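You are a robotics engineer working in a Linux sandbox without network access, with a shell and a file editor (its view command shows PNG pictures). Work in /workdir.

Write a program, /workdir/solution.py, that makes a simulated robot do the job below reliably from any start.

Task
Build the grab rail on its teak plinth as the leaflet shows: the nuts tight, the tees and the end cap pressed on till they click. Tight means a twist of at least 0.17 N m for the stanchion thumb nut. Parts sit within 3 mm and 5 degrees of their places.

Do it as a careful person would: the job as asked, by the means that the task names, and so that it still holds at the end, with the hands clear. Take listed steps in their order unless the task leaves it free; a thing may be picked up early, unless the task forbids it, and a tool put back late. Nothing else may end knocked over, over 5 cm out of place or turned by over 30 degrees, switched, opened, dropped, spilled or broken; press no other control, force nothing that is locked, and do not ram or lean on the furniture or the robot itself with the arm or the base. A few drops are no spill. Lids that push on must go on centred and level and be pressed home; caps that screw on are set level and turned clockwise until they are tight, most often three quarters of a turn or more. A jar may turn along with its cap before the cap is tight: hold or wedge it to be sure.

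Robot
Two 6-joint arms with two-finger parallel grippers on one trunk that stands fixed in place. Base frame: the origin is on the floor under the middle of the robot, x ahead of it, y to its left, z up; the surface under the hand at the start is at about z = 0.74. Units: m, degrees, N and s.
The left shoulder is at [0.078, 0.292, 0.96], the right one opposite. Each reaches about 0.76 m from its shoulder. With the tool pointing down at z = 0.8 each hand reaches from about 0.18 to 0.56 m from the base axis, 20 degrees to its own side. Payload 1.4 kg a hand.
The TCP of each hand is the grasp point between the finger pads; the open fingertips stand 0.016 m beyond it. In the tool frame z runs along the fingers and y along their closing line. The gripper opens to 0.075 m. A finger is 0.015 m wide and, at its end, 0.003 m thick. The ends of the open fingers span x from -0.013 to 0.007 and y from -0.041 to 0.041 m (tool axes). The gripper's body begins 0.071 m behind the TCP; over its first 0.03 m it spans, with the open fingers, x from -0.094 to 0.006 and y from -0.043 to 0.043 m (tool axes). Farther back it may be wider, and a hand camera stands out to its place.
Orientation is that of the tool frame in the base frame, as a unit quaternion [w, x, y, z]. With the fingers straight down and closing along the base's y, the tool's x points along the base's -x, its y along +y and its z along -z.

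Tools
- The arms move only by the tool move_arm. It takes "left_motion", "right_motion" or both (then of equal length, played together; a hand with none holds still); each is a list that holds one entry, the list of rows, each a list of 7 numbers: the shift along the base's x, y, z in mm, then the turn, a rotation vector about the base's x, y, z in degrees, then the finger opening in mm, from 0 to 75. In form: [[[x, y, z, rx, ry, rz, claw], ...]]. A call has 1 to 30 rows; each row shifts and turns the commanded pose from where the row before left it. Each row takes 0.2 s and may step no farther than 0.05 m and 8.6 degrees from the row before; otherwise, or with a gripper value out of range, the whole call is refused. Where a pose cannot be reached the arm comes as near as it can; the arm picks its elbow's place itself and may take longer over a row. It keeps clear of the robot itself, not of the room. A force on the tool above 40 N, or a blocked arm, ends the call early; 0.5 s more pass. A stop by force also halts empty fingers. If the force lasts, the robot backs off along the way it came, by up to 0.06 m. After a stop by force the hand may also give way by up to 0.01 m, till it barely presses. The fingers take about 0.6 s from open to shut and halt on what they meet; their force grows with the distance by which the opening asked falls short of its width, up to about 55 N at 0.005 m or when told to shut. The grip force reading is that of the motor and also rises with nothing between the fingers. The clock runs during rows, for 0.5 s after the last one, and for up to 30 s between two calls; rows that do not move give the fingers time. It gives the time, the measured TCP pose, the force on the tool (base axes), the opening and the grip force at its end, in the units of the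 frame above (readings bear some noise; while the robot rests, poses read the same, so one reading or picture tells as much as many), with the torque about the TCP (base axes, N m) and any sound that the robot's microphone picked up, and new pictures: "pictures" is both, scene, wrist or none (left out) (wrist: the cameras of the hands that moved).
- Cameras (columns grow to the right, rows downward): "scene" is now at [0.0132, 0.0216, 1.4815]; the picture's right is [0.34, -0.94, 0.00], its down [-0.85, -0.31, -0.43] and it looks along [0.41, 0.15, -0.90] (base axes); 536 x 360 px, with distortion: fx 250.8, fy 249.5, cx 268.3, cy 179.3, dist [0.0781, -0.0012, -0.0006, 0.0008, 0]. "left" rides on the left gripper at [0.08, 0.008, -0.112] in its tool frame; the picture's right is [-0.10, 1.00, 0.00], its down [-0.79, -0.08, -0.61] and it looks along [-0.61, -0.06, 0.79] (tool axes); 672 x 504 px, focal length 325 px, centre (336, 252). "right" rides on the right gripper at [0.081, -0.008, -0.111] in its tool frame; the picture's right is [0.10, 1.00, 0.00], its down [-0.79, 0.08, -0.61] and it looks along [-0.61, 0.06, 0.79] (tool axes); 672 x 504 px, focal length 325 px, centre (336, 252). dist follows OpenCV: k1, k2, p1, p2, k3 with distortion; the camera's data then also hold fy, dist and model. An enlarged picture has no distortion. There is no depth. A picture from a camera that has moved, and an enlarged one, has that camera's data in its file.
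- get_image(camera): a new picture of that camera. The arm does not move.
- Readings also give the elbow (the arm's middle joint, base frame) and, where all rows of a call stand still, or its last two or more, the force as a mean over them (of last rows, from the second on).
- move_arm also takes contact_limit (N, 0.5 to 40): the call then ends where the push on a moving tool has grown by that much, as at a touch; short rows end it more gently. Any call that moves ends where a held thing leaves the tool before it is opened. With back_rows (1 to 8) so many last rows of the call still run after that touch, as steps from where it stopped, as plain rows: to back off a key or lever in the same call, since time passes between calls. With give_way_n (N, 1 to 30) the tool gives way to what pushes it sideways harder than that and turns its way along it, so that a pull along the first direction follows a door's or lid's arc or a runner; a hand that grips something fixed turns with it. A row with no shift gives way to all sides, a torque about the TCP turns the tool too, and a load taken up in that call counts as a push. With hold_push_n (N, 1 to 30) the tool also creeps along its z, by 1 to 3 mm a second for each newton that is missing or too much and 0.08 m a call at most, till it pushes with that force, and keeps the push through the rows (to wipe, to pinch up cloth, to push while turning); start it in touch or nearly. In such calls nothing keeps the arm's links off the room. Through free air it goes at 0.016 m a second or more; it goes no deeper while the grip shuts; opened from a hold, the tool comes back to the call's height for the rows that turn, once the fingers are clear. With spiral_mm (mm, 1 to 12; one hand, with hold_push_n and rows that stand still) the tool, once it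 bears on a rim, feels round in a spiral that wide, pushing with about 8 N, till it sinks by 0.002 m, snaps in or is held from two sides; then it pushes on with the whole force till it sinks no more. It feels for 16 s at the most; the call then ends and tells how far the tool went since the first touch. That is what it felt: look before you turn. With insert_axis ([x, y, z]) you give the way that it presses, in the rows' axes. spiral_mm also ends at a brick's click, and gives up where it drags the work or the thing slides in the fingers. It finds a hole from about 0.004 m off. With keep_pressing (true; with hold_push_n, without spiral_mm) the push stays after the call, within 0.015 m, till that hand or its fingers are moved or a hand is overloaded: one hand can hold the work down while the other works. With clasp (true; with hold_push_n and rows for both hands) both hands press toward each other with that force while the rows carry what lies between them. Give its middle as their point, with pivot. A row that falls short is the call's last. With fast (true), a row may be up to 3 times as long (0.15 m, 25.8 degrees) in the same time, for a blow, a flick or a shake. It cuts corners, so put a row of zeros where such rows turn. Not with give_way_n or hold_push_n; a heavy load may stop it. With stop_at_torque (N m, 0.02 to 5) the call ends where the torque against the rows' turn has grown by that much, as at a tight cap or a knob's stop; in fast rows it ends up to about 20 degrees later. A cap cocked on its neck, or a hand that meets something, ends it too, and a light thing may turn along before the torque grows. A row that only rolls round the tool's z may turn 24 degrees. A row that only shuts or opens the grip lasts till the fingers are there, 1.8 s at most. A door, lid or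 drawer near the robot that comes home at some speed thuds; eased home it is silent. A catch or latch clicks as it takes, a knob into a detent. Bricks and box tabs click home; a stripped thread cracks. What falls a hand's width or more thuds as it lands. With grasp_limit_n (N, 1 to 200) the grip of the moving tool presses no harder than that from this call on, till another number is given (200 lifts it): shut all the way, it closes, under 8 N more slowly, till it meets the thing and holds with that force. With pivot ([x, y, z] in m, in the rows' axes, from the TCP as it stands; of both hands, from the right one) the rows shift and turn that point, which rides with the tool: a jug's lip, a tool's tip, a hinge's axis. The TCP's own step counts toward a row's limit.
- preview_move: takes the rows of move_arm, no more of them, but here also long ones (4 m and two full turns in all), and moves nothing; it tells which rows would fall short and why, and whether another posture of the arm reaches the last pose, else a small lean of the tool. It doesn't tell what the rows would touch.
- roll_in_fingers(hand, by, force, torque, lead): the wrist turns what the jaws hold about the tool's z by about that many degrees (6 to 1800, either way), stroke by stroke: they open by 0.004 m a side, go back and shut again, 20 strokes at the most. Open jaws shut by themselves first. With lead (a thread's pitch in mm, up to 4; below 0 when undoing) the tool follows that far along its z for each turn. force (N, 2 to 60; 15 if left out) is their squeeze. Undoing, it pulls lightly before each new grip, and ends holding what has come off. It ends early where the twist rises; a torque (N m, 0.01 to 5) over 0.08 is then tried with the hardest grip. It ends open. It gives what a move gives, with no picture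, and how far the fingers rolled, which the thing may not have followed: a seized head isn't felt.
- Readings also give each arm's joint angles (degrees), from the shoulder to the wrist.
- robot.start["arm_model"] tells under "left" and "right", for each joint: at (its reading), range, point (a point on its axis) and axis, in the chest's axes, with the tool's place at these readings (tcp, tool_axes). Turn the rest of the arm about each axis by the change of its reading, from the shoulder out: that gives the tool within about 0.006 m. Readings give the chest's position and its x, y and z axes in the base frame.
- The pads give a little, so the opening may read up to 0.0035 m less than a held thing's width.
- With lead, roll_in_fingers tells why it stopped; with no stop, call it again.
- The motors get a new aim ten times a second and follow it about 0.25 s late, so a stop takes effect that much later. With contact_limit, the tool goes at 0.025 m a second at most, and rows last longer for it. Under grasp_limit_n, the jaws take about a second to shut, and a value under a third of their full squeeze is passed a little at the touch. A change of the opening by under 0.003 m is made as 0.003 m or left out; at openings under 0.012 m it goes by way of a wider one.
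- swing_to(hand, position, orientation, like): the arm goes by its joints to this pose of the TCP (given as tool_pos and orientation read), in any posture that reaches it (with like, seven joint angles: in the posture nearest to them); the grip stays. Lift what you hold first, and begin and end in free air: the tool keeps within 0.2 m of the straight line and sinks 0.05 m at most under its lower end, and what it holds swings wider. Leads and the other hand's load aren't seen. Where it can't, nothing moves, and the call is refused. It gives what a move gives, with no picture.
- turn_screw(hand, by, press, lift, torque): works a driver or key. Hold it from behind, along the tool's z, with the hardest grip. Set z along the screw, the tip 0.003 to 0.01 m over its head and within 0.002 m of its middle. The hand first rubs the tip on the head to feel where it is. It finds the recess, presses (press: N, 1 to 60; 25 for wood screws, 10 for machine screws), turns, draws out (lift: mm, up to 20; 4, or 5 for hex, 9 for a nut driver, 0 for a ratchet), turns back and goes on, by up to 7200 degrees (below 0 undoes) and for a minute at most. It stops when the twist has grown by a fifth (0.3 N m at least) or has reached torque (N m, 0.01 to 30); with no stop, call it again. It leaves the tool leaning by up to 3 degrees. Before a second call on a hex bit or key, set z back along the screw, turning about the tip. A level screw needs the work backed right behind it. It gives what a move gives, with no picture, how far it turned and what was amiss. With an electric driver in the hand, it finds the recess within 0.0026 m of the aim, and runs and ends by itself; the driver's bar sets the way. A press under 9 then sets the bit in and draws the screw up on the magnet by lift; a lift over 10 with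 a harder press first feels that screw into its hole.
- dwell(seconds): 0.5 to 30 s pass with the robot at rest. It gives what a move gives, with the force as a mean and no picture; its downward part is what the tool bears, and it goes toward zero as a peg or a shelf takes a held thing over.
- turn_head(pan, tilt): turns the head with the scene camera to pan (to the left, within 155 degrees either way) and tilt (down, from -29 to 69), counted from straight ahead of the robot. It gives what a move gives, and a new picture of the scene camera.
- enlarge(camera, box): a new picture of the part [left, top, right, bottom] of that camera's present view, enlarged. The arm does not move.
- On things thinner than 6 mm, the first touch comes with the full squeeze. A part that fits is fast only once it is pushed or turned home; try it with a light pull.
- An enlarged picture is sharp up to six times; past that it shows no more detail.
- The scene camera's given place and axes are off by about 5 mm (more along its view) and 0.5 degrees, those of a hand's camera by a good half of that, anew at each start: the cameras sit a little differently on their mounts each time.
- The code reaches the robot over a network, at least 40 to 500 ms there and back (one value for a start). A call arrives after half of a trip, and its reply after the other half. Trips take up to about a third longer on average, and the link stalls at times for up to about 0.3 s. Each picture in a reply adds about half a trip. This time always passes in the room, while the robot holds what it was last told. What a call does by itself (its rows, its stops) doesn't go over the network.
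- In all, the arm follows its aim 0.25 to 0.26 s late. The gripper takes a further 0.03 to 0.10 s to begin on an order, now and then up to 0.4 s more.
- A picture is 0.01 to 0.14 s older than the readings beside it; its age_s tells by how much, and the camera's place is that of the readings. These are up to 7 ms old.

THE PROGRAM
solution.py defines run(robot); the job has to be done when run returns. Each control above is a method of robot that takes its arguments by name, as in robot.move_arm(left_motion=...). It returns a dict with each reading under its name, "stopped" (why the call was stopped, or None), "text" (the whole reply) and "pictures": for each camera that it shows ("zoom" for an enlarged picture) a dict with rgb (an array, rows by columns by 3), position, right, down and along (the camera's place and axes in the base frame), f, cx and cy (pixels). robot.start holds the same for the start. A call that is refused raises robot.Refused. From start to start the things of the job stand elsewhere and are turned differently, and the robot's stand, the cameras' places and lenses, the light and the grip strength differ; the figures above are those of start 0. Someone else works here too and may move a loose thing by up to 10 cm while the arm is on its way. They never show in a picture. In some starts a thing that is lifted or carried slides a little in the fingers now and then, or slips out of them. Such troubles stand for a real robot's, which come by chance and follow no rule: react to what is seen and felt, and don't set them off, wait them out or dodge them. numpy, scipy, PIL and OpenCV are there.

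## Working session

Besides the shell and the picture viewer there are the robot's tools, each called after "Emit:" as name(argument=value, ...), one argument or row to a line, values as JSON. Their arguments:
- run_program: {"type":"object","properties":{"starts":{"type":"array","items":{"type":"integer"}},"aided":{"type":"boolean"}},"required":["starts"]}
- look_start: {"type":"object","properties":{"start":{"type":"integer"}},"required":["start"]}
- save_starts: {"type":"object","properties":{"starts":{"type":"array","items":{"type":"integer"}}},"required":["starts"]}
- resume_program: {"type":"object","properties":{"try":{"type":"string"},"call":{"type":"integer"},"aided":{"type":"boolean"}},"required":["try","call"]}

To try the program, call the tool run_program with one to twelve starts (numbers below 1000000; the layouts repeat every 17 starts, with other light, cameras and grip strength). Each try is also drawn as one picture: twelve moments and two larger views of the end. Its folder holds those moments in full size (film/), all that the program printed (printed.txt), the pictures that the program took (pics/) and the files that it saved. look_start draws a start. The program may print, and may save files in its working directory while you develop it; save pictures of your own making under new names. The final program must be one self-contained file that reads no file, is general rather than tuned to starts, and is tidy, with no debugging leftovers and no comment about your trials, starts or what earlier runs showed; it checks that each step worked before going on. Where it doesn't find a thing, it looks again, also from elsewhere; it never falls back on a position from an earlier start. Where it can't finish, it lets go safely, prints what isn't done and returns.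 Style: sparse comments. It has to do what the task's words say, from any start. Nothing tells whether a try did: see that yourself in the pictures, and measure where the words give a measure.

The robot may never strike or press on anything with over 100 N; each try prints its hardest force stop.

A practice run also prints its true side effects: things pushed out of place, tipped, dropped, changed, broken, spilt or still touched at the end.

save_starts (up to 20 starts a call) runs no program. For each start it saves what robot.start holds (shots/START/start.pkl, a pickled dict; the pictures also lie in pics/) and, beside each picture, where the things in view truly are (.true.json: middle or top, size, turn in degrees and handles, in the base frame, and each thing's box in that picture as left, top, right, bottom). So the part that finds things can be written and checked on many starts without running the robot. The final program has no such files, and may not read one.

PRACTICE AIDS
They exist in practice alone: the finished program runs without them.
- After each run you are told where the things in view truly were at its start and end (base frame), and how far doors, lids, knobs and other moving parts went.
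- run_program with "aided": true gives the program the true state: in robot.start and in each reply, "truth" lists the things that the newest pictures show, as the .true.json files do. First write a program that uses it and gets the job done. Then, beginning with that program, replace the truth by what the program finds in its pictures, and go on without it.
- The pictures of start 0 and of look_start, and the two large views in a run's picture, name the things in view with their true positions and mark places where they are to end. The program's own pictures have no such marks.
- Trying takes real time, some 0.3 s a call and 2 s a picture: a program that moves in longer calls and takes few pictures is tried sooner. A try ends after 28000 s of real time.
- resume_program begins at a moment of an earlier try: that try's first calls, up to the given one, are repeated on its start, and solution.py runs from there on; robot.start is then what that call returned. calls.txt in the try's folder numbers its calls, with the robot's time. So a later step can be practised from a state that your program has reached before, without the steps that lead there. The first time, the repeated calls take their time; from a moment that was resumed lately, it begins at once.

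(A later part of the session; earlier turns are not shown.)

```bash
cd /workdir && cat src/k_rail.py src/m_run.py
```

```text
# The tube's place is given by the y (mm) of its head's shoulder on the plinth.
TUBE_LENGTH, TUBE_HOME, CAP_HOME, CAP_DEPTH = 260, 120, -123, 17
TUBE_AT_TEE, TUBE_IN_GRIP, TUBE_BEARS_GRIP, TUBE_AT_LAST_TEE, TUBE_THROUGH = (y + TUBE_LENGTH for y in (120, 60, -45, -80, -100))
GRIP_ENDS = box((0,), (-76, 76), (0,))
GRIP_SEARCH = [(0, 0), (0, 3.5), (0, -3.5), (3.5, 2), (-3.5, 2), (3.5, -2), (-3.5, -2), (0, 7), (0, -7)]


def on_rail(y):
    return shift(0, y * MM, RAIL_HEIGHT * MM)


class Rail(Stanchions):
    def tube_place(self):
        self.world.settle()
        return (inv(self.world.plinth.pose) @ self.world.one('tube').pose)[1, 3] / MM

    def in_line(self, arm, y):
        """The seat, in line with the tees and at that place, that is nearest to how a hand holds the tube or the grip."""
        R = (inv(self.world.plinth.pose) @ arm.tool() @ arm.load.grip)[:3, :3]
        return on_rail(y) @ pose(R=rot(np.cross(R[:, 1], EY) * np.sign(R[1, 1])) @ R)

    def tube_tool(self, y):
        """The pose of the left tool that holds the tube in the tees at that place."""
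        return moved(self.tool_for(self.left, self.in_line(self.left, y)), self.left.drift)

    def face_tee(self, slant):
        """Turns the right hand's camera on the left tee, looking about so many degrees from above."""
        world, eye, views = self.world, self.right, []
        for swing, pitch, y, distance in itertools.product(range(0, 81, 20), range(-30, 41, 10), (130, 90), (0.19, 0.23, 0.27)):
            R = turn(EZ, swing) @ pointing(EY, pitch)
            sight = R[:3, :3] @ eye.mount[:3, :3] @ (0, -0.35, 0.94)
            cost = abs(math.degrees(math.atan2(sight[0], -sight[2])) - slant) / 10 + 3 * abs(sight[1]) + 15 * distance + (130 - y) / 50
            views.append((cost, (world.plinth.pose @ on_rail(y))[:3, 3], pose(R=world.plinth.pose[:3, :3]) @ R, 0.37, distance))
        eye.claw = 75
        if not self.take_view(eye, views, world.obstacles(eye)):
            raise Failed('no place from which to watch the tube')

    def watch_tube(self, arm):
        self.check_load(arm)
        view = self.look(self.right)
        if not self.sight.plinth(self.right, view, learn=False):
            raise Missing('the plinth is not where it was')
        close = self.look(self.right, (self.world.plinth.pose @ on_rail(140))[:3, 3], 58 * MM)
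        close.pose = view.pose
        if not self.sight.watched(arm, close):
            raise Missing('the tube is not in the fingers as it should be')

    def start_tube(self):
        """Puts the tube's tip into the left tee, while the right hand watches."""
        arm, seat = self.bring('tube', turns(on_rail(TUBE_AT_TEE), EY, range(-40, 41, 10)), EY, 28, 35, [self.left])
        arm.drift = np.zeros(6)
        for _ in range(4):
            for slant in (55, 0, 55):
                self.face_tee(slant)
                self.watch_tube(arm)
            self.line_up(arm, seat, EY, 14, box((0,), (-TUBE_LENGTH, 40 - TUBE_LENGTH), (0,)), self.watch_tube)
            self.shove(TUBE_AT_TEE + 2)
            if self.shove(TUBE_AT_TEE - 13) > TUBE_AT_TEE - 7:
                self.wiggle(arm, self.tube_tool(TUBE_AT_TEE - 4), EY, 5 * MM)
            if self.shove(TUBE_AT_TEE - 18) < TUBE_AT_TEE - 9:
                return self.shove(TUBE_AT_TEE - 28)
            self.glide(arm, self.tube_tool(TUBE_AT_TEE + 22), 5)
        raise Failed('the tube does not go into the left tee')

    def shove(self, y):
        """Pushes the tube on toward that place; gives the place that it got to."""
        self.advance(self.left, self.tube_tool(y))
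        note('shove', '%.0f %.1f' % (y, self.tube_place()), gap(self.tube_tool(y), self.left.tool()) / UNITS, self.left.force, self.right.force)
        return self.tube_place()

    def bring_grip(self, take=True):
        seats = [seat for end in turns(on_rail(0), EZ, (0, 180)) for seat in turns(end, EY, range(-40, 41, 10))]
        return self.bring('grip', seats, EZ, 55, 50, [self.right], take)

    def hold_grip(self):
        """Holds the leather grip between the tees."""
        arm, seat = self.bring_grip()
        self.measure(arm)
        self.line_up(arm, seat, EZ, 37, GRIP_ENDS, within=1.5 * MM)
        self.advance(arm, self.tool_for(arm, seat, (0, 0, 6)))
        self.measure(arm)
        self.steady_grip(0, 0)

    def grip_error(self, offset=(0, 0, 0)):
        """How far (mm) the ends of the grip in the right hand are from their places, shifted by an offset."""
        arm = self.right
        self.measure(arm)
        error = (apply(inv(self.world.plinth.pose) @ arm.load.pose, GRIP_ENDS) - apply(self.in_line(arm, 0), GRIP_ENDS)) / MM - offset
        note('grip', offset, error.ravel(), arm.force)
        return np.abs(error).max()

    def steady_grip(self, x, z):
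        """Holds the grip so many mm off the line of the tees, with the joints eased so that they do not creep on."""
        arm, seat = self.right, self.in_line(self.right, 0)
        for attempt in range(5):
            self.run_up(arm, self.tool_for(arm, seat, (x, 0, z)), -EZ, True)
            self.play({arm: arm.q[None]})
            if self.grip_error((x, 0, z)) < 1 + attempt ** 2 / 5:
                return
        raise Failed('the grip does not go between the tees')

    def enter_grip(self):
        """Pushes the tube's tip into the grip; where it meets the rim, the grip is held a little elsewhere."""
        for x, z in GRIP_SEARCH[1:] + GRIP_SEARCH[:1]:
            if self.feed(TUBE_IN_GRIP, tries=1):
                if self.grip_error() < 11:
                    return
                self.shove(TUBE_AT_TEE - 28)
            else:
                self.shove(self.tube_place() + 10)
            self.steady_grip(x, z)
        raise Failed('the tube does not go into the grip')

    def stroke_end(self, tool, width, start):
        """How far the tube can be pushed from a place by a tool that has that pose in the tube's frame."""
        arm, world, tube = self.left, self.world, self.world.all('tube')
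        places = np.r_[np.arange(start, TUBE_HOME, -8), TUBE_HOME]
        q = arm.solve(np.array([world.plinth.pose @ on_rail(y) @ tool for y in places]))
        good = arm.room(q) > 3
        for rows, alone in ((places > TUBE_THROUGH - 10, False), (places <= TUBE_THROUGH - 10, True)):
            if (rows & good).any():
                good[rows & good] = world.clearance(arm, q[rows & good], width, world.obstacles(arm, tube, alone), most=8 * MM) > 2.5 * MM
        return places[max(0, np.argmin(np.r_[good, False]) - 1)]

    def retake_tube(self):
        """Pinches the tube, which lies in the tees, where it can be pushed farthest; by its head if that gets it home."""
        arm, world, tube = self.left, self.world, self.world.one('tube')
        place, obstacles, options = self.tube_place(), world.obstacles(arm, [tube]), []
        for (y, width), side, pitch, roll in itertools.product(((9, 29), (12, 29), (-22, 22), (-45, 22), (-70, 22)), SIDES,
                                                               range(-45, 46, 15), range(-30, 31, 15)):
            tool = shift(y=y * MM) @ turn(EY, roll) @ turn(EZ, side * 90) @ pointing(EY, pitch) @ shift(MM, 0, (-3 if y < 10 else -8) * MM)
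            options.append(Grasp(tool, width, abs(pitch) / 30 + abs(roll) / 20 + (9 - y) / 5 * (y < 9) + (y > 9)))
        best, farthest = None, place - 15 if place > TUBE_HOME + 15 else math.inf
        for grasp in sorted(options, key=lambda grasp: grasp.cost):
            T = world.plinth.pose @ on_rail(place) @ grasp.tool
            q = arm.solve(np.array([T, drawn_back(T, 45 * MM)]))
            if arm.room(q).min() > 4 and world.clearance(arm, q, grasp.opening, obstacles, most=8 * MM).min() > 3 * MM:
                end = self.stroke_end(grasp.tool, grasp.width, place)
                if end < farthest - 10 or end == TUBE_HOME:
                    best, farthest = grasp, end
                if end == TUBE_HOME:
                    break
        if not best:
            raise Failed('no way to push the tube on')
        note('retake', best.tool[:3, 3] / MM, best.tool[:3, 2], best.tool[:3, 0], farthest)
        arm.claw = best.opening
        self.travel(arm, arm.solve(drawn_back(world.plinth.pose @ on_rail(place) @ best.tool, 45 * MM)))
        self.sight.plinth(arm, self.look(arm))
        if not self.sight.in_tees(self.look(arm, tube.pose[:3, 3], 50 * MM), tube):
            raise Missing('the tube is not where it was')
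        T = tube.pose @ best.tool
        self.run_up(arm, drawn_back(T, 25 * MM), T[:3, 2])
        self.run_up(arm, drawn_back(T, 25 * MM), T[:3, 2], again=True)
        self.advance(arm, T)
        self.set_claw(arm, 0)
        if abs(arm.width + 1 - best.width) > 4:
            raise Missing('the fingers did not close on the tube')
        arm.load, tube.grip, tube.seat = tube, inv(arm.tool()) @ tube.pose, None
        tube.grip[1, 3] = inv(best.tool)[1, 3]
        arm.lag, arm.drift, arm.busy = np.zeros(6), np.zeros(6), True
        self.balance_tube()
        if place > TUBE_AT_LAST_TEE:
            self.shove(self.shove(self.tube_place()))
        return farthest

    def leave_tube(self):
        """Lets go of the tube; while most of it is outside, it tips in the left tee."""
        tube, place = self.left.load, self.tube_place()
        self.advance(self.left, self.tube_tool(place))
        self.release(self.left)
        self.left.busy = False
        tube.seat = on_rail(100) @ turn(EX, -np.interp(place, (235, 275, 320), (0, 1.5, 4.5))) @ shift(y=(place - 100) * MM)
        self.withdraw(self.left)

    def balance_tube(self):
        """Has the left hand bear so much that the tube does not tip in the left tee."""
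        arm, place = self.left, self.tube_place()
        moment = arm.load.kind.weight * (place - 212) - 45 * (self.right.load is None)
        arm.weight = moment / (place + inv(arm.load.grip)[1, 3] / MM - 100) if place > TUBE_AT_LAST_TEE - 10 else 0.0
        arm.weight_at = np.zeros(3)

    def give_way(self, y):
        """Moves the line of the push to where the tees have drawn the hand, for a tube that is held askew jams."""
        arm, aim, way = self.left, self.tube_tool(y), self.world.plinth.pose[:3, 1]
        J = arm.jacobian(arm.q, aim[:3, 3])
        error, bend = gap(aim, arm.tool()), J @ (J[:3].T @ way / STIFFNESS)
        error -= bend * (error[:3] @ way) / (bend[:3] @ way)
        most = np.array([6, 0, 6, 2, 0, 2]) * UNITS
        arm.drift = np.clip(arm.drift + 0.7 * error, -most, most)

    def free_grip(self):
        if self.right.load:
            self.right.busy = False
            self.let_go(self.right, on_rail(0))
            self.park(self.right)

    def feed(self, goal, tries=7):
        """Pushes the tube on in short steps, waggling it where it snags; False if it does not get there."""
        snags, aim = [], self.tube_place()
        while (place := self.tube_place()) > goal + 3:
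            hard = aim < place - 9
            aim = max(aim - 11, place - 18, goal - max(0, place - aim))
            self.balance_tube()
            reached = self.shove(aim)
            if reached < TUBE_IN_GRIP + 4 and abs(reached - TUBE_AT_LAST_TEE) > 9:
                self.give_way(aim)
            if hard and reached > place - 2:
                snags, aim = [snag for snag in snags if snag < place + 12] + [place], place - 4
                if len(snags) == tries:
                    return False
                self.shove(place + 2)
                if place < TUBE_BEARS_GRIP:
                    self.free_grip()
                    self.balance_tube()
                if self.right.load and len(snags) % 2:
                    self.wiggle(self.right, self.tool_for(self.right, self.in_line(self.right, 0)), EY, 3 * MM)
                else:
                    tee = self.world.plinth.pose @ on_rail(100)
                    self.wiggle(self.left, self.tube_tool(place), tee[:3, 1], (2.5 + 0.6 * len(snags)) * DEG, tee[:3, 3], 2.5 + len(snags) / 2)
        return True

    def thread_tube(self):
        """Pushes the tube through the left tee, the grip and the right tee, till its head is home."""
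        left, right = self.arms
        if self.world.one('tube').seat is None:
            self.bring_grip(take=False)
            self.start_tube()
            left.busy = True
            try:
                self.attempt(self.hold_grip, tries=3)
                self.enter_grip()
            except Exception:
                left.busy = False
                if self.holds(left):
                    self.regain_step(left)
                    self.glide(left, self.tube_tool(TUBE_AT_TEE + 5), 5)
                raise
            right.busy = True
        while True:
            if left.load:
                tool = inv(self.world.plinth.pose @ on_rail(self.tube_place())) @ self.tube_tool(self.tube_place())
                end = self.stroke_end(tool, left.width, self.tube_place())
            else:
                end = self.retake_tube()
            through = self.feed(max(end, TUBE_THROUGH))
            if through and end <= TUBE_THROUGH:
                self.free_grip()
                through = self.feed(max(end, TUBE_HOME + 8))
            if not through:
                raise Failed('the tube does not go through')
            if end == TUBE_HOME:
                return self.seat_tube()
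            self.leave_tube()

    def seat_tube(self):
        """Pushes on till the head stops at the left tee, and takes that for its place."""
        for y in (TUBE_HOME - 4, TUBE_HOME - 14):
            self.shove(y)
        error = self.tube_place() - TUBE_HOME
        if abs(error) > 8:
            raise Failed('the tube does not go home')
        self.left.load.grip = self.left.load.grip @ shift(y=-error * MM)
        self.shove(TUBE_HOME - 4)

    def back_tube(self):
        """Has the left hand hold the tube's head against the left tee."""
        if not self.left.load:
            self.park(self.right)
            self.retake_tube()
            self.seat_tube()

    def set_cap(self):
        """Presses the cap on while the left hand backs the tube's head."""
        if any(thing.name == 'cap' for thing in self.world.mounted()):
            return
        seats = turns(on_rail(CAP_HOME) @ turn(EX, 90), EZ, range(0, 360, 10))
        if not self.left.load:
            self.bring('cap', seats, -EY, CAP_DEPTH + 20, 62, [self.right], False)
        self.back_tube()
        arm, seat = self.bring('cap', seats, -EY, CAP_DEPTH + 20, 62, [self.right])
        self.enter(arm, seat, -EY, CAP_DEPTH, 6, np.zeros((1, 3)))
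        self.advance(arm, self.tool_for(arm, seat, (0, -4, 0)), 2.5)
        way = self.world.plinth.pose[:3, 1]
        if not self.press({arm: self.tool_for(arm, seat, (0, -2, 0)), self.left: self.tube_tool(TUBE_HOME)}, {arm: 42 * way, self.left: -44 * way}):
            raise Failed('the cap does not click')
        self.let_go(arm, seat)

    def inspect(self):
        """A close view of the rail from the head, placed by the plinth."""
        self.park(self.right)
        region = apply(self.world.plinth.pose, box((-80, 80), (-160, 160), (0, 130)))
        view = scene_views(self.robot, 5, [region])[1][0]
        if not self.sight.plinth(None, view, learn=False):
            raise Missing('the plinth is not where it was')
        return view

    def centre_grip(self):
        """Slides the grip along the tube to the middle between the tees."""
        world, arm, grip = self.world, self.right, self.world.one('grip')
        for tries in range(6):
            offset = self.sight.grip_offset(self.inspect())
            if offset is None:
                raise Missing('the grip is not to be seen between the tees')
            if abs(offset) < 0.7 + 0.15 * tries:
                return
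            self.back_tube()
            move = self.moves(grip, grip.pose, [(grip.pose, 0)], [arm], lift=10 * MM * EZ)
            if not move:
                raise Failed('the grip is out of reach')
            arm.claw = move.grasp.opening
            self.travel(arm, arm.solve(drawn_back(grip.pose @ move.grasp.tool, 45 * MM)))
            self.measure(arm)
            T, way = grip.pose @ move.grasp.tool, -np.sign(offset) * world.plinth.pose[:3, 1]
            self.glide(arm, T, 8)
            for again in (False, True):
                self.run_up(arm, T, way, again)
            self.set_claw(arm, 0, grip.kind.squeeze)
            goal = shift(*(abs(offset) * MM * way)) @ arm.tool()
            for _ in range(4):
                self.advance(arm, goal, 1)
                note('nudge', gap(arm.tool(), goal)[:3] / MM, arm.force)
                if gap(arm.tool(), goal)[:3] @ way < 0.4 * MM:
                    break
            self.set_claw(arm, move.grasp.opening)
            self.withdraw(arm)
        raise Failed('the grip does not stay in the middle')

    def finish(self):
        """Centres the grip, takes both hands away and looks at the result."""
        self.centre_grip()
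        if self.left.load:
            self.leave_tube()
        self.park(self.left)
        view, tube = self.inspect(), self.world.one('tube')
        tube.seat = on_rail(TUBE_HOME)
        offset, cap = self.sight.grip_offset(view), self.sight.seated(view, self.world.one('cap'), box((0,), (0, 3, -3), (0,)) / MM)
        note('RESULT', offset, cap is not None and cap[:3, 3] / MM)
        if offset is None or abs(offset) > 1.6:
            raise Failed('the grip has slid off the middle')
        if cap is None or abs(cap[1, 3] / MM - CAP_HOME) > 2:
            self.back_tube()
            raise Failed('the tube and its cap are not home')

    def recover(self):
        left = self.left
        if left.busy and not self.holds(left):
            self.world.one('tube').seat = on_rail(self.tube_place()) if self.tube_place() < TUBE_IN_GRIP + 8 else None
            left.busy = False
        if left.busy and self.tube_place() < TUBE_IN_GRIP + 8:
            if not left.in_step:
                self.regain_step(left)
            self.leave_tube()
        super().recover()


# ---------------------------------------------------------------- the whole job

class Job(Rail):
    def steps(self):
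        sides = {1: 'left', -1: 'right'}
        return ([('finding the parts', self.begin), ('making room', self.make_room)]
                + [(f'the {sides[side]} {name}', self.lay, name, side) for name in ('pad', 'stanchion') for side in SIDES]
                + [(f'nut {k + 1}', self.fasten, stud) for k, stud in enumerate(box((50, -50), (100, -100), (0,))[[0, 2, 1, 3]])]
                + [(f'the {sides[side]} tee', self.set_tee, side) for side in SIDES]
                + [('the grip and the tube', self.thread_tube), ('the end cap', self.set_cap), ('centring the grip', self.finish)])

    def begin(self):
        self.survey()
        for arm in self.arms:
            self.calibrate(arm)
        self.world.skew = (self.world.plinth.middle - self.plinth_from_head) * (1, 1, 0)
        self.survey()

    def give_up(self):
        """Lays down what the hands hold and takes them away."""
        for step, *what in [(self.free_grip,)] * self.right.busy + [(self.recover,)] * 2 + [(self.park, arm) for arm in self.arms]:
            try:
                step(*what)
            except Exception as trouble:
                print('While letting go:', trouble)

    def build(self, first=0):
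        steps = self.steps()
        for k, (name, *step) in enumerate(steps[first:], first):
            try:
                self.attempt(*step)
            except Exception as trouble:
                print(f'Stopped at {name}: {trouble}. Not done:', ', '.join(step[0] for step in steps[k:]))
                return self.give_up()
            checkpoint(self, k + 1)
        print('The grab rail is built.')


def run(robot):
    job = Job(robot)
    job.wake()
    job.build()
```

```bash
cd /workdir && cat src/c_vision.py src/f_survey.py | cut -c1-170
```

```text
# ---------------------------------------------------------------- pictures

class View:
    """A picture without distortion, and its camera's pose."""

    def __init__(self, picture):
        self.rgb = np.asarray(picture['rgb'], np.float32)
        self.f, self.centre = picture['f'], np.array([picture['cx'], picture['cy']], float)
        axes = np.array([picture['right'], picture['down'], picture['along']], float).T
        self.pose = pose(picture['position'], Rotation.from_matrix(axes).as_matrix())
        self.size = np.array(self.rgb.shape[1::-1])

    def project(self, P):
        return P[..., :2] / np.maximum(P[..., 2:], 1e-3) * self.f + self.centre

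    def inside(self, uv, margin):
        return np.all((uv >= margin) & (uv <= self.size - 1 - margin), axis=-1)

    def sample(self, uv):
        uv = uv.astype(np.float32)
        return cv2.remap(self.rgb, uv[..., 0], uv[..., 1], cv2.INTER_LINEAR, borderMode=cv2.BORDER_REPLICATE)


def overhead(views, low, high, height):
    """What cameras in one place see of a level plane, as one picture from above with a pixel per mm."""
    x, y = np.meshgrid(np.arange(low[0], high[0], MM), np.arange(high[1], low[1], -MM))
    P = np.stack([x, y, np.full(x.shape, height)], -1)
    rgb, best = np.zeros(P.shape, np.float32), np.full(x.shape, -np.inf)
    for view in views:
        uv = view.project(apply(inv(view.pose), P))
        inset = np.minimum(uv, view.size - 1 - uv).min(-1)
        rgb[inset > best] = view.sample(uv)[inset > best]
        best = np.maximum(best, inset)
    eye = views[0].pose[:3, 3]
    top = View(dict(rgb=rgb, position=eye, right=EX, down=-EY, along=-EZ, f=(eye[2] - height) / MM,
                    cx=(eye[0] - low[0]) / MM, cy=(high[1] - eye[1]) / MM))
    top.places, top.valid = P, best > 0
    return top


def may_hide(front, front_radius, back, back_radius):
    along = np.clip(front @ back / (back @ back), 0, 1)
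    return norm(front - along * back) < front_radius + along * back_radius + 5 * MM


def outline(shape, T, view, blockers, spacing):
    """Visible edge points of a shape posed at T in the camera: places, image normals, looks."""
    eye = inv(T)[:3, 3]
    chains = []
    for solid in shape.solids:
        P = apply(T, solid.points)
        if solid.look and P[:, 2].min() > 5 * MM:
            hull = cv2.convexHull(view.project(P).astype(np.float32), returnPoints=False)[:, 0]
            chains.append((solid.points[hull], solid.look, solid))
    for points, normal, look in shape.rims:
        if normal @ (eye - points[0]) > 0.25 * norm(eye - points[0]) and apply(T, points)[:, 2].min() > 5 * MM:
            chains.append((points, look, None))
    sight = apply(T, shape.middle)
    blockers = [(other, B, margin) for other, B, margin in blockers if may_hide(apply(B, other.middle), other.radius, sight, shape.radius)]
    places, normals, looks = [np.zeros((0, 3))], [np.zeros((0, 2))], []
    for points, look, owner in chains:
        points = np.vstack([points, points[:1]])
        P = apply(T, points)
        uv = view.project(P)
        step = np.diff(uv, axis=0)
        length = np.hypot(*step.T) + 1e-9
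        run = np.r_[0, np.cumsum(length)]
        at = np.arange(spacing / 2, run[-1], min(spacing, run[-1] / 24))
        i = np.searchsorted(run, at) - 1
        s = (at - run[i]) / length[i]
        s = s / P[i + 1, 2] / (s / P[i + 1, 2] + (1 - s) / P[i, 2])
        place = points[i] + s[:, None] * (points[i + 1] - points[i])
        side = np.sign(np.sum(uv[:-1, 0] * uv[1:, 1] - uv[1:, 0] * uv[:-1, 1]))
        normal = side * np.c_[step[i, 1], -step[i, 0]] / length[i, None]
        seen = view.inside(view.project(apply(T, place)), 3)
        place, normal = place[seen], normal[seen]
        seen = np.ones(len(place), bool)
        for other in shape.solids:
            if other is not owner:
                seen &= ~other.hides(eye, place, 0.3 * MM if owner else min(0, other.distance(points).max()) - 0.3 * MM)
        for other, B, margin in blockers:
            to_other = inv(B) @ T
            for solid in other.solids:
                seen &= ~solid.hides(apply(to_other, eye), apply(to_other, place), margin)
        places.append(place[seen])
        normals.append(normal[seen])
        looks += [look] * int(seen.sum())
    return np.vstack(places), np.vstack(normals), np.array(looks)


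def edge_strength(colours, step, look):
    """How much a step in colour, from inside outward, looks like an edge with this look."""
    red, green, blue = np.moveaxis(step / (colours + 12), -1, 0)
    if look == 'warm':
        return 1.6 * (green - red)
    if look == 'gold':
        return blue - 0.6 * red - 0.4 * green
    if look == 'stud':
        return red - blue
    if look == 'dark':
        return step[..., 1] / 90
    return np.sqrt(np.mean(step ** 2, -1) / (0.5 * colours.mean(-1) + 80) ** 2 + 4 * (red - green) ** 2)


def search(top, shape, poses, reach, blockers=()):
    """Slides a shape's outline over an overhead picture; gives (score, shifted pose) for each pose."""
    reach, play = round(reach / MM), 2 + 2 * (shape.radius > 0.1)
    colours = cv2.GaussianBlur(top.rgb, (0, 0), 0.8)
    dy, dx = np.gradient(colours, axis=(0, 1))
    to_camera = inv(top.pose)
    blockers = [(other, to_camera @ B, margin) for other, B, margin in blockers]

    @functools.cache
    def response(look, direction):
        c, s = math.cos(direction * math.pi / 8), math.sin(direction * math.pi / 8)
        strength = edge_strength(colours, c * dx + s * dy, look) - 0.8 * np.abs(edge_strength(colours, c * dy - s * dx, look))
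        strength = np.tanh(np.maximum(strength, 0) / 0.05).astype(np.float32) * top.valid
        return np.pad(cv2.blur(cv2.dilate(strength, np.ones((play, play))), (2, 2), anchor=(0, 0)), reach)

    found = []
    for T in poses:
        P, normals, looks = outline(shape, to_camera @ T, top, blockers, 3 + shape.radius / (25 * MM))
        uv = np.round(top.project(apply(to_camera @ T, P))).astype(int)
        directions = np.round(np.arctan2(normals[:, 1], normals[:, 0]) * 8 / math.pi).astype(int)
        score = np.zeros((2 * reach + 1,) * 2, np.float32)
        for (u, v), look, direction in zip(uv, looks, directions):
            score += response(look, direction % (8 if look == 'any' else 16))[v:v + 2 * reach + 1, u:u + 2 * reach + 1]
        v, u = np.unravel_index(score.argmax(), score.shape)
        found.append((score[v, u] / (len(uv) + 5), shift((u - reach) * MM, (reach - v) * MM) @ T))
    return sorted(found, key=lambda item: -item[0])


def slide(view, shape, poses, reach, blockers):
    middle = apply(poses[0], shape.middle)
    half = 1.3 * shape.radius + reach + 8 * MM
    return search(overhead([view], middle - half, middle + half, middle[2]), shape, poses, reach, blockers)


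def find_edges(view, uv, normals, looks, reach):
    """Distance along each normal to the best edge within reach, and its weight."""
    pitch = max(1.0, reach / 14)
    along = np.arange(-math.ceil(reach / pitch) - 3, math.ceil(reach / pitch) + 4) * pitch
    lines = uv[:, None] + along[None, :, None] * normals[:, None]
    across = normals[:, None, ::-1] * (1, -1) * pitch
    colours = sum(view.sample(lines + k * across) for k in (-2, -1, 0, 1, 2)) / 5
    colours = cv2.GaussianBlur(colours, (5, 1), 0.8)
    strength = np.zeros(colours.shape[:2])
    for look in set(looks):
        strength[looks == look] = edge_strength(colours[looks == look], np.gradient(colours[looks == look], axis=1), look)
    middle = strength[:, 1:-1]
    peak = (middle >= strength[:, :-2]) & (middle > strength[:, 2:]) & (np.abs(along[1:-1]) <= reach + 0.5)
    score = np.where(peak, np.sqrt(np.maximum(middle, 0)), 0) * np.exp(-0.5 * (along[1:-1] / reach) ** 2)
    best, rows = score.argmax(1) + 1, np.arange(len(uv))
    a, b, c = (strength[rows, best + k] for k in (-1, 0, 1))
    offset = along[best] + pitch * np.clip(0.5 * (a - c) / np.minimum(a - 2 * b + c, -1e-9), -0.5, 0.5)
    return offset, np.clip(b / 0.04 - 0.25, 0, 1) * (score.max(1) > 0)


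class Fit:
    """Shifts and turns a frame, within given spreads, until its shapes' outlines lie on a picture's edges.

    parts: (shape, pose in the frame). blockers: (shape, pose, margin) of what may hide them."""

    def __init__(self, view, frame, parts, spread, reaches, blockers=()):
        self.view, self.first, self.parts, self.spread = view, inv(view.pose) @ frame, parts, np.asarray(spread, float)
        self.blockers = [(shape, inv(view.pose) @ T, margin) for shape, T, margin in blockers]
        self.x = np.zeros(6)
        for reach in reaches:
            self.match(reach * MM)
            self.solve()
        self.seen = self.first @ twist(self.x)
        self.pose = view.pose @ self.seen

    def match(self, reach):
        frame, found = self.first @ twist(self.x), []
        for k, (shape, T) in enumerate(self.parts):
            others = [(other, frame @ B, -0.5 * MM) for i, (other, B) in enumerate(self.parts) if i != k]
            P, normals, looks = outline(shape, frame @ T, self.view, self.blockers + others, 3 + shape.radius / (35 * MM))
            found.append((apply(T, P), normals, looks))
        self.points, self.normals, looks = (np.concatenate(item) for item in zip(*found))
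        self.target, self.weight, self.scale = np.zeros(0), np.zeros(0), 1.0
        if len(looks):
            seen = apply(frame, self.points)
            pixels = max(2.2, reach * self.view.f / np.median(seen[:, 2]))
            uv = self.view.project(seen)
            offset, self.weight = find_edges(self.view, uv, self.normals, looks, pixels)
            self.target, self.scale = np.sum(uv * self.normals, 1) + offset, max(0.6, pixels / 4)

    def errors(self, x):
        return np.sum(self.view.project(apply(self.first @ twist(x), self.points)) * self.normals, 1) - self.target

    def solve(self):
        error = self.errors(self.x)
        J = np.array([(self.errors(self.x + d) - error) / 1e-3 for d in np.diag(self.spread * 1e-3)]).T
        step = np.zeros(6)
        for loose in (3, 2, 1.4, 1, 1, 1):
            # Neighbouring edge points err together, so each counts as a part of one measurement.
            w = 0.25 * self.weight / (1 + ((error + J @ step) / (self.scale * loose)) ** 2) ** 2 / self.scale ** 2
            H = J.T @ (J * w[:, None]) + np.eye(6)
            step = -np.linalg.solve(H, J.T @ (w * error) + self.x / self.spread)
        self.x = self.x + step * self.spread
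        self.covariance = np.linalg.inv(H) * np.outer(self.spread, self.spread)
        self.count = float(np.sum(self.weight * (np.abs(error + J @ step) < 2 * self.scale)))
        self.share = self.count / (len(error) + 5)


# ---------------------------------------------------------------- seeing with the head

AREA = np.array([[0.14, -0.53], [0.92, 0.55]])
TILES = [box(x, y, (TABLE / MM,)) for x in ((130, 450), (440, 930)) for y in ((-540, -170), (-190, 200), (180, 560))]
# For each sort: how many there are, its colour, the width of its stoutest part (mm) and the least area that shows (mm2).
LOOKS = {'pad': (2, 'dark', 33, 1500), 'stanchion': (2, 'grey', 23, 1800), 'tube': (1, 'grey', 13, 2600), 'grip': (1, 'warm', 23, 2000),
         'nut': (4, 'gold', 11, 150), 'tee': (2, 'grey', 13, 600), 'cap': (1, 'dark', 17, 400)}


def disc(size):
    return cv2.getStructuringElement(cv2.MORPH_ELLIPSE, (size, size))


def blobs(mask, close, open_, least):
    """The patches of a mask as lists of pixels, largest first."""
    mask = cv2.morphologyEx(mask.astype(np.uint8), cv2.MORPH_CLOSE, disc(close))
    _, labels, stats, _ = cv2.connectedComponentsWithStats(cv2.morphologyEx(mask, cv2.MORPH_OPEN, disc(open_)))
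    return [np.nonzero(labels == k) for k in 1 + np.argsort(-stats[1:, 4]) if stats[k, 4] >= least]


def scene_views(robot, pan, regions):
    """The scene camera's whole picture, and enlarged ones that show these sets of points."""
    whole, views = View(robot.turn_head(pan=pan, tilt=58)['pictures']['scene']), []
    for points in regions:
        uv = np.clip(whole.project(apply(inv(whole.pose), points)), 0, whole.size)
        views.append(View(robot.enlarge(camera='scene', box=[*map(int, uv.min(0)), *map(math.ceil, uv.max(0))])['pictures']['zoom']))
    return whole, views


class Survey:
    """Finds the table, the things on it and what else is in the way, in pictures of the scene camera."""

    def __init__(self, whole, views, world):
        for view in views:
            uv = np.stack(np.meshgrid(np.arange(0, view.size[0], 8), np.arange(0, view.size[1], 8)), -1)
            view.rgb *= np.median((whole.sample((uv - view.centre) / view.f * whole.f + whole.centre) + 3) / (view.sample(uv) + 3), (0, 1))
        self.true_up(views)
        self.top = top = overhead(views, *AREA, TABLE + 10 * MM)
        self.eye, self.things, self.world = top.pose[:3, 3], [], world
        self.hidden = [(ROBOT_PLATE, FLAT, 3 * MM)] + [(shape, T, 5 * MM) for arm in world.arms for shape, T, _ in world.arm_shapes(arm, arm.q, arm.claw)]
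        self.hidden += [(arm.load.shape, arm.load.pose, 5 * MM) for arm in world.arms if arm.load]
        self.open = top.valid.copy()
        for shape, T, _ in self.hidden:
            self.open &= ~self.cover(shape, T, 4 if shape is ROBOT_PLATE else 8)
        self.sort_colours()
        self.corner = self.find_corner()
        x, y = np.moveaxis(top.places[..., :2] - self.corner, -1, 0)
        self.open &= (x > -12 * MM) & (y < 12 * MM) & (x < 0.69)
        self.find_plinth(world.mounted())
        self.find_leaflet()
        self.find_parts('tube')
        self.find_parts('grip')
        self.find_rest()
        for name in ('pad', 'stanchion', 'nut', 'tee', 'cap'):
            self.find_parts(name)
        self.open &= (x > 12 * MM) & (y < -12 * MM)
        self.clutter = [self.prism(patch) for patch in blobs(self.open & ~self.colour['table'], 9, 13, 500) if self.has_edges(patch)]

    @staticmethod
    def true_up(views):
        """Turns the camera so that the dark plate of the robot itself shows where it is."""
        front, half, height = ROBOT_PLATE.high
        top = overhead(views, (front - 0.025, -half - 0.025), (front + 0.02, half + 0.025), height)
        grey = np.log(cv2.GaussianBlur(top.rgb, (0, 0), 1).mean(-1) + 20)
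        ahead = np.median([np.diff(np.median(band, 0))[5:].argmax() + 5.5 - 25 for band in np.array_split(grey[130:-130], 9)])
        sides = [np.diff(np.median(strip[:45, 3:12], 1)).argmin() + 0.5 - 25 for strip in (grey, grey[::-1])]
        eye, edge = top.pose[:3, 3], np.array([front, 0, height])
        seen = edge + np.array([ahead, (sides[1] - sides[0]) / 2 if abs(sum(sides)) < 12 else 0, 0]) * MM - eye
        for view in views:
            view.pose[:3, :3] = rot(np.cross(seen, edge - eye) / norm(seen) ** 2) @ view.pose[:3, :3]

    def cover(self, shape, T, grow=3):
        """The pixels that a shape covers, grown by so many."""
        mask = np.zeros(self.top.valid.shape, np.uint8)
        for solid in shape.solids:
            uv = self.top.project(apply(inv(self.top.pose) @ T, solid.points))
            hull = cv2.convexHull(np.clip(uv, -5000, 5000).round().astype(np.int32))
            cv2.fillConvexPoly(mask, hull, 1)
            cv2.polylines(mask, [hull], True, 1, 2 * grow + 1)
        return mask > 0

    def sort_colours(self):
        """Colours are judged against that of the green table top."""
        red, green, blue = np.moveaxis(np.log(cv2.GaussianBlur(self.top.rgb, (0, 0), 1.2) + 8), -1, 0)
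        tint = np.stack([red - green, blue - green, green])
        pallor = (tint[0] + np.maximum(tint[1], np.median(tint[1]) - 0.15))
        low, high = np.percentile(pallor[self.open], (6, 22))
        u, v, w = tint - np.median(tint[:, self.open & (pallor > low) & (pallor < high)], 1)[:, None, None]
        grey = (u + v > 0.11) & (u > 0.03) & (u < 0.27) & (v > -0.02) & (v < 0.24)
        gold = (v < -0.2 - 0.6 * u) & (u > 0.05)
        gold |= (cv2.dilate(cv2.erode(np.uint8(gold), disc(3)), disc(41)) > 0) & (u > 0.05) & (u < 0.25) & (v < 0.12) & (w > 0.1)
        self.colour = dict(table=np.hypot(u, v) < 0.075, grey=grey, dark=grey & (w < -0.5), white=grey & (w > -0.1), gold=gold,
                           warm=(u > 0.35) & ~gold, wood=(u > 0.23) & ~gold)

    def find_corner(self):
        """The table's near left corner; where the robot hides the near edge, the far one tells."""
        table = cv2.erode(np.uint8(self.colour['table'] & self.open), disc(5))
        if table.sum() < 50000:
            raise Missing('the table is not to be seen')
        near, far = self.on_level((0, np.flatnonzero(table.sum(0) > 120)[[0, -1]]), TABLE)[:, 0] + (3 * MM, 2 * MM)
        left = self.on_level((np.flatnonzero(table.sum(1) > 120)[:1], 0), TABLE)[0, 1] + 2 * MM
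        return np.array([near if near > 0.205 or far > 0.9 else far - 0.715, left])

    def on_level(self, pixels, height):
        rays = self.top.places[pixels] - self.eye
        return self.eye + rays * (height - self.eye[2]) / rays[:, 2:]

    def match(self, shape, poses, reach):
        """The best of these poses of a shape, slid and fitted to the picture, with the share of its outline that shows."""
        blockers = self.hidden + [(thing.shape, thing.pose, -0.5 * MM) for thing in self.things]
        fits = []
        for _, T in slide(self.top, shape, poses, reach, blockers)[:3]:
            frame = level_frame(T, shape)
            fit = Fit(self.top, frame, [(shape, inv(frame) @ T)], spread(4, 4, 0.01, 6), (5, 3, 2, 1.5), blockers)
            ray = fit.pose[:3, 3] - self.eye
            fits.append((fit.share, shift(*ray * (frame - fit.pose)[2, 3] / ray[2]) @ fit.pose @ inv(frame) @ T))
        return max(fits, key=lambda item: item[0])

    def shoulder(self, T):
        """How much the tube's look changes along it where the shoulder of its head would be."""
        uv = self.top.project(apply(inv(self.top.pose) @ T, box(np.arange(-14, 15), (-5, -3.5, 3.5, 5), (0,))))
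        return np.abs(np.einsum('ijk,j', np.log(self.top.sample(uv.reshape(-1, 4, 2)) + 8), (-1, -1, 1, 1))).mean()

    def keep(self, name, T):
        if name == 'tube' and T[2, 3] < TABLE + 0.06:
            note('   part', 'head', [self.shoulder(X) for X in (T, turned(T, TUBE, 180))])
            T = max(T, turned(T, TUBE, 180), key=lambda T: self.shoulder(T) * (1 + 0.15 * T[1, 1]))
        self.things.append(Thing(name, T))
        self.open &= ~self.cover(KINDS[name].shape, T, 7 if name == 'leaflet' else 3)

    def find_plinth(self, mounted):
        patches = blobs(self.colour['warm'] & self.open, 7, 45, 4000)
        for patch in sorted(patches, key=lambda patch: patch[1].mean())[:2]:
            middle = self.on_level(patch, TABLE + PLINTH_TOP * MM).mean(0)
            share, T = self.match(assembled([(PLINTH, FLAT)] + [(thing.shape, thing.seat) for thing in mounted]),
                                  [pose((*middle[:2], TABLE)) @ turn(EZ, a) for a in range(-40, 41, 2)], 55 * MM)
            note('   part', 'plinth', [share])
            if share > 0.3:
                self.keep('plinth', T)
                for thing in mounted:
                    self.keep(thing.name, T @ thing.seat)
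                    self.things[-1].seat = thing.seat
                # Things may also lie on the plinth.
                free = self.cover(Shape([Solid(box((-68, 68), (-136, 136), (22, 23)))]), T, 0) & (~self.colour['wood'] | self.colour['gold'])
                for shape, seat in [(Shape(PLINTH.solids[1:]), FLAT), (ROBOT_PLATE, inv(T))] + [(thing.shape, thing.seat) for thing in mounted]:
                    free &= ~self.cover(shape, T @ seat, 4)
                self.open |= free
                return
        raise Missing('the plinth is not to be seen')

    def find_leaflet(self):
        for patch in blobs(self.colour['white'] & self.open, 25, 31, 20000)[:1]:
            P = self.on_level(patch, TABLE)
            corner = P[np.argmin(P[:, 0] - 0.6 * P[:, 1])]
            share, T = self.match(LEAFLET, [pose(corner) @ turn(EZ, a) @ shift(0.096, -0.21) for a in np.arange(-21, 22, 1.5)], 30 * MM)
            if share > 0.4:
                self.keep('leaflet', T)

    def find_rest(self):
        wood = self.colour['wood'] & self.open
        cradled = [thing for thing in self.things if thing.name in ('tube', 'grip') and 20 * MM < thing.pose[2, 3] - TABLE < 32 * MM]
        for thing in cradled:
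            wood |= self.cover(thing.shape, thing.pose)
        for patch in blobs(wood, 21, 45, 5000)[:1]:
            share, T = self.match(REST, [pose(self.on_level(patch, TABLE).mean(0)) @ turn(EZ, a) for a in range(-40, 41, 2)], 35 * MM)
            across = [apply(inv(T), thing.middle)[0] for thing in cradled]
            if share > 0.35:
                self.keep('rest', T @ shift(np.mean([x - np.sign(x) * 29 * MM for x in across if 14 * MM < abs(x) < 44 * MM] or 0)))

    def support(self, name, patch):
        """The height of what a thing lies on: the plinth, the wooden rest or the table."""
        x, y, _ = np.abs(apply(inv(self.things[0].pose), self.on_level(patch, TABLE + 30 * MM).mean(0)))
        if x < 72 * MM and y < 140 * MM:
            return TABLE + PLINTH_TOP * MM
        beside = np.zeros(self.open.shape, np.uint8)
        beside[patch] = 1
        beside = (cv2.dilate(beside, disc(25)) > beside) & self.open
        if name in ('tube', 'grip') and self.colour['wood'][beside].mean() > 0.2:
            return TABLE + (11.5 if name == 'tube' else 13) * MM
        return TABLE

    def find_parts(self, name):
        kind, (count, colour, width, least) = KINDS[name], LOOKS[name]
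        for again in (False, True):
            found, width = [], 13 if again and name == 'stanchion' else width
            if sum(thing.name == name for thing in self.things) < count:
                for patch in blobs(self.colour[colour] & self.open, 9 if colour == 'grey' else 5, width, least)[:10]:
                    found += self.try_patch(kind, patch)
            if found: note('   part', name, sorted(round(f[0], 2) for f in found)[::-1])
            found = [T for score, T in sorted(found, key=lambda item: -item[0]) if score > 0.25]
            for T in found:
                same = [thing for thing in self.things if thing.name == name]
                if len(same) < count and all(norm(thing.middle - apply(T, kind.shape.middle)) > 22 * MM for thing in same):
                    self.keep(name, T)

    def try_patch(self, kind, patch):
        """Scores and poses of a thing that may account for a patch, one for each way it can lie."""
        shape, P = kind.shape, self.on_level(patch, TABLE + 15 * MM)
        extent = np.linalg.norm(P - P.mean(0), axis=1).max()
        if not 0.4 * shape.radius < extent < 2.5 * shape.radius + 40 * MM or P[:, 1].mean() < self.corner[1] - 0.9:
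            return []
        floor, step, groups, found = self.support(kind.name, patch), min(12, 4 * MM / shape.radius / DEG), [], []
        reach = min(60 * MM, 8 * MM + max(0.35 * shape.radius, extent - 0.6 * shape.radius))
        mask, lengthwise = self.colour[LOOKS[kind.name][1]] & self.open, np.linalg.svd(P - P.mean(0), full_matrices=False)[2][0]
        for rest, period in kind.usual if kind.name == 'nut' else self.world.ways(kind):
            height = apply(rest, shape.middle)[2]
            poses = laid(shape, rest, self.on_level(patch, floor + height).mean(0) - height * EZ, np.arange(0, period + 1e-6, step))
            groups += [[T for T in poses if side * T[:3, 1] @ lengthwise > 0.98] for side in SIDES] if shape is TUBE else [poses]
        for poses in groups:
            share, T = self.match(PALE_NUT if shape is NUT else shape, poses, reach)
            filled = self.filled(shape, T, mask) * (self.filled(TUBE_HEAD, T, mask) if shape is TUBE else 1)
            found.append((share * filled * (1 - mask[self.cover(shape, T, 7) & ~self.cover(shape, T, 2)].mean()) ** 2, T))
        return found

    def filled(self, shape, T, mask):
        inside = self.cover(shape, T, 0) & ~self.cover(ROBOT_PLATE, FLAT)
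        return (mask[inside].sum() + (~self.colour['table'] & self.open)[inside].sum()) / (2 * inside.sum() + 1)

    def has_edges(self, patch):
        """Glare on the table has none."""
        mask = np.zeros(self.open.shape, np.uint8)
        mask[patch] = 1
        border = (mask > cv2.erode(mask, disc(3))) & (cv2.erode(np.uint8(self.open), disc(13)) > 0)
        slope = np.hypot(*np.gradient(np.log(cv2.GaussianBlur(self.top.rgb, (0, 0), 1.2) + 8), axis=(0, 1))).max(-1)
        return not border.any() or np.median(cv2.dilate(np.float32(slope * self.open), disc(11))[border]) > 0.035

    def prism(self, patch):
        """An unknown thing as an obstacle; one that is large and white is taken for a tall card."""
        P = self.on_level(patch, TABLE + 15 * MM)[:, :2]
        hull = cv2.convexHull(P.astype(np.float32))[:, 0]
        tall = self.colour['white'][patch].sum() > 5000 and P[:, 0].max() > self.corner[0] + 0.45
        return Shape([Solid([(*point, TABLE + z) for point in cv2.approxPolyDP(hull, 2 * MM, True)[:, 0] for z in (0, 0.27 if tall else 0.04)])])
```

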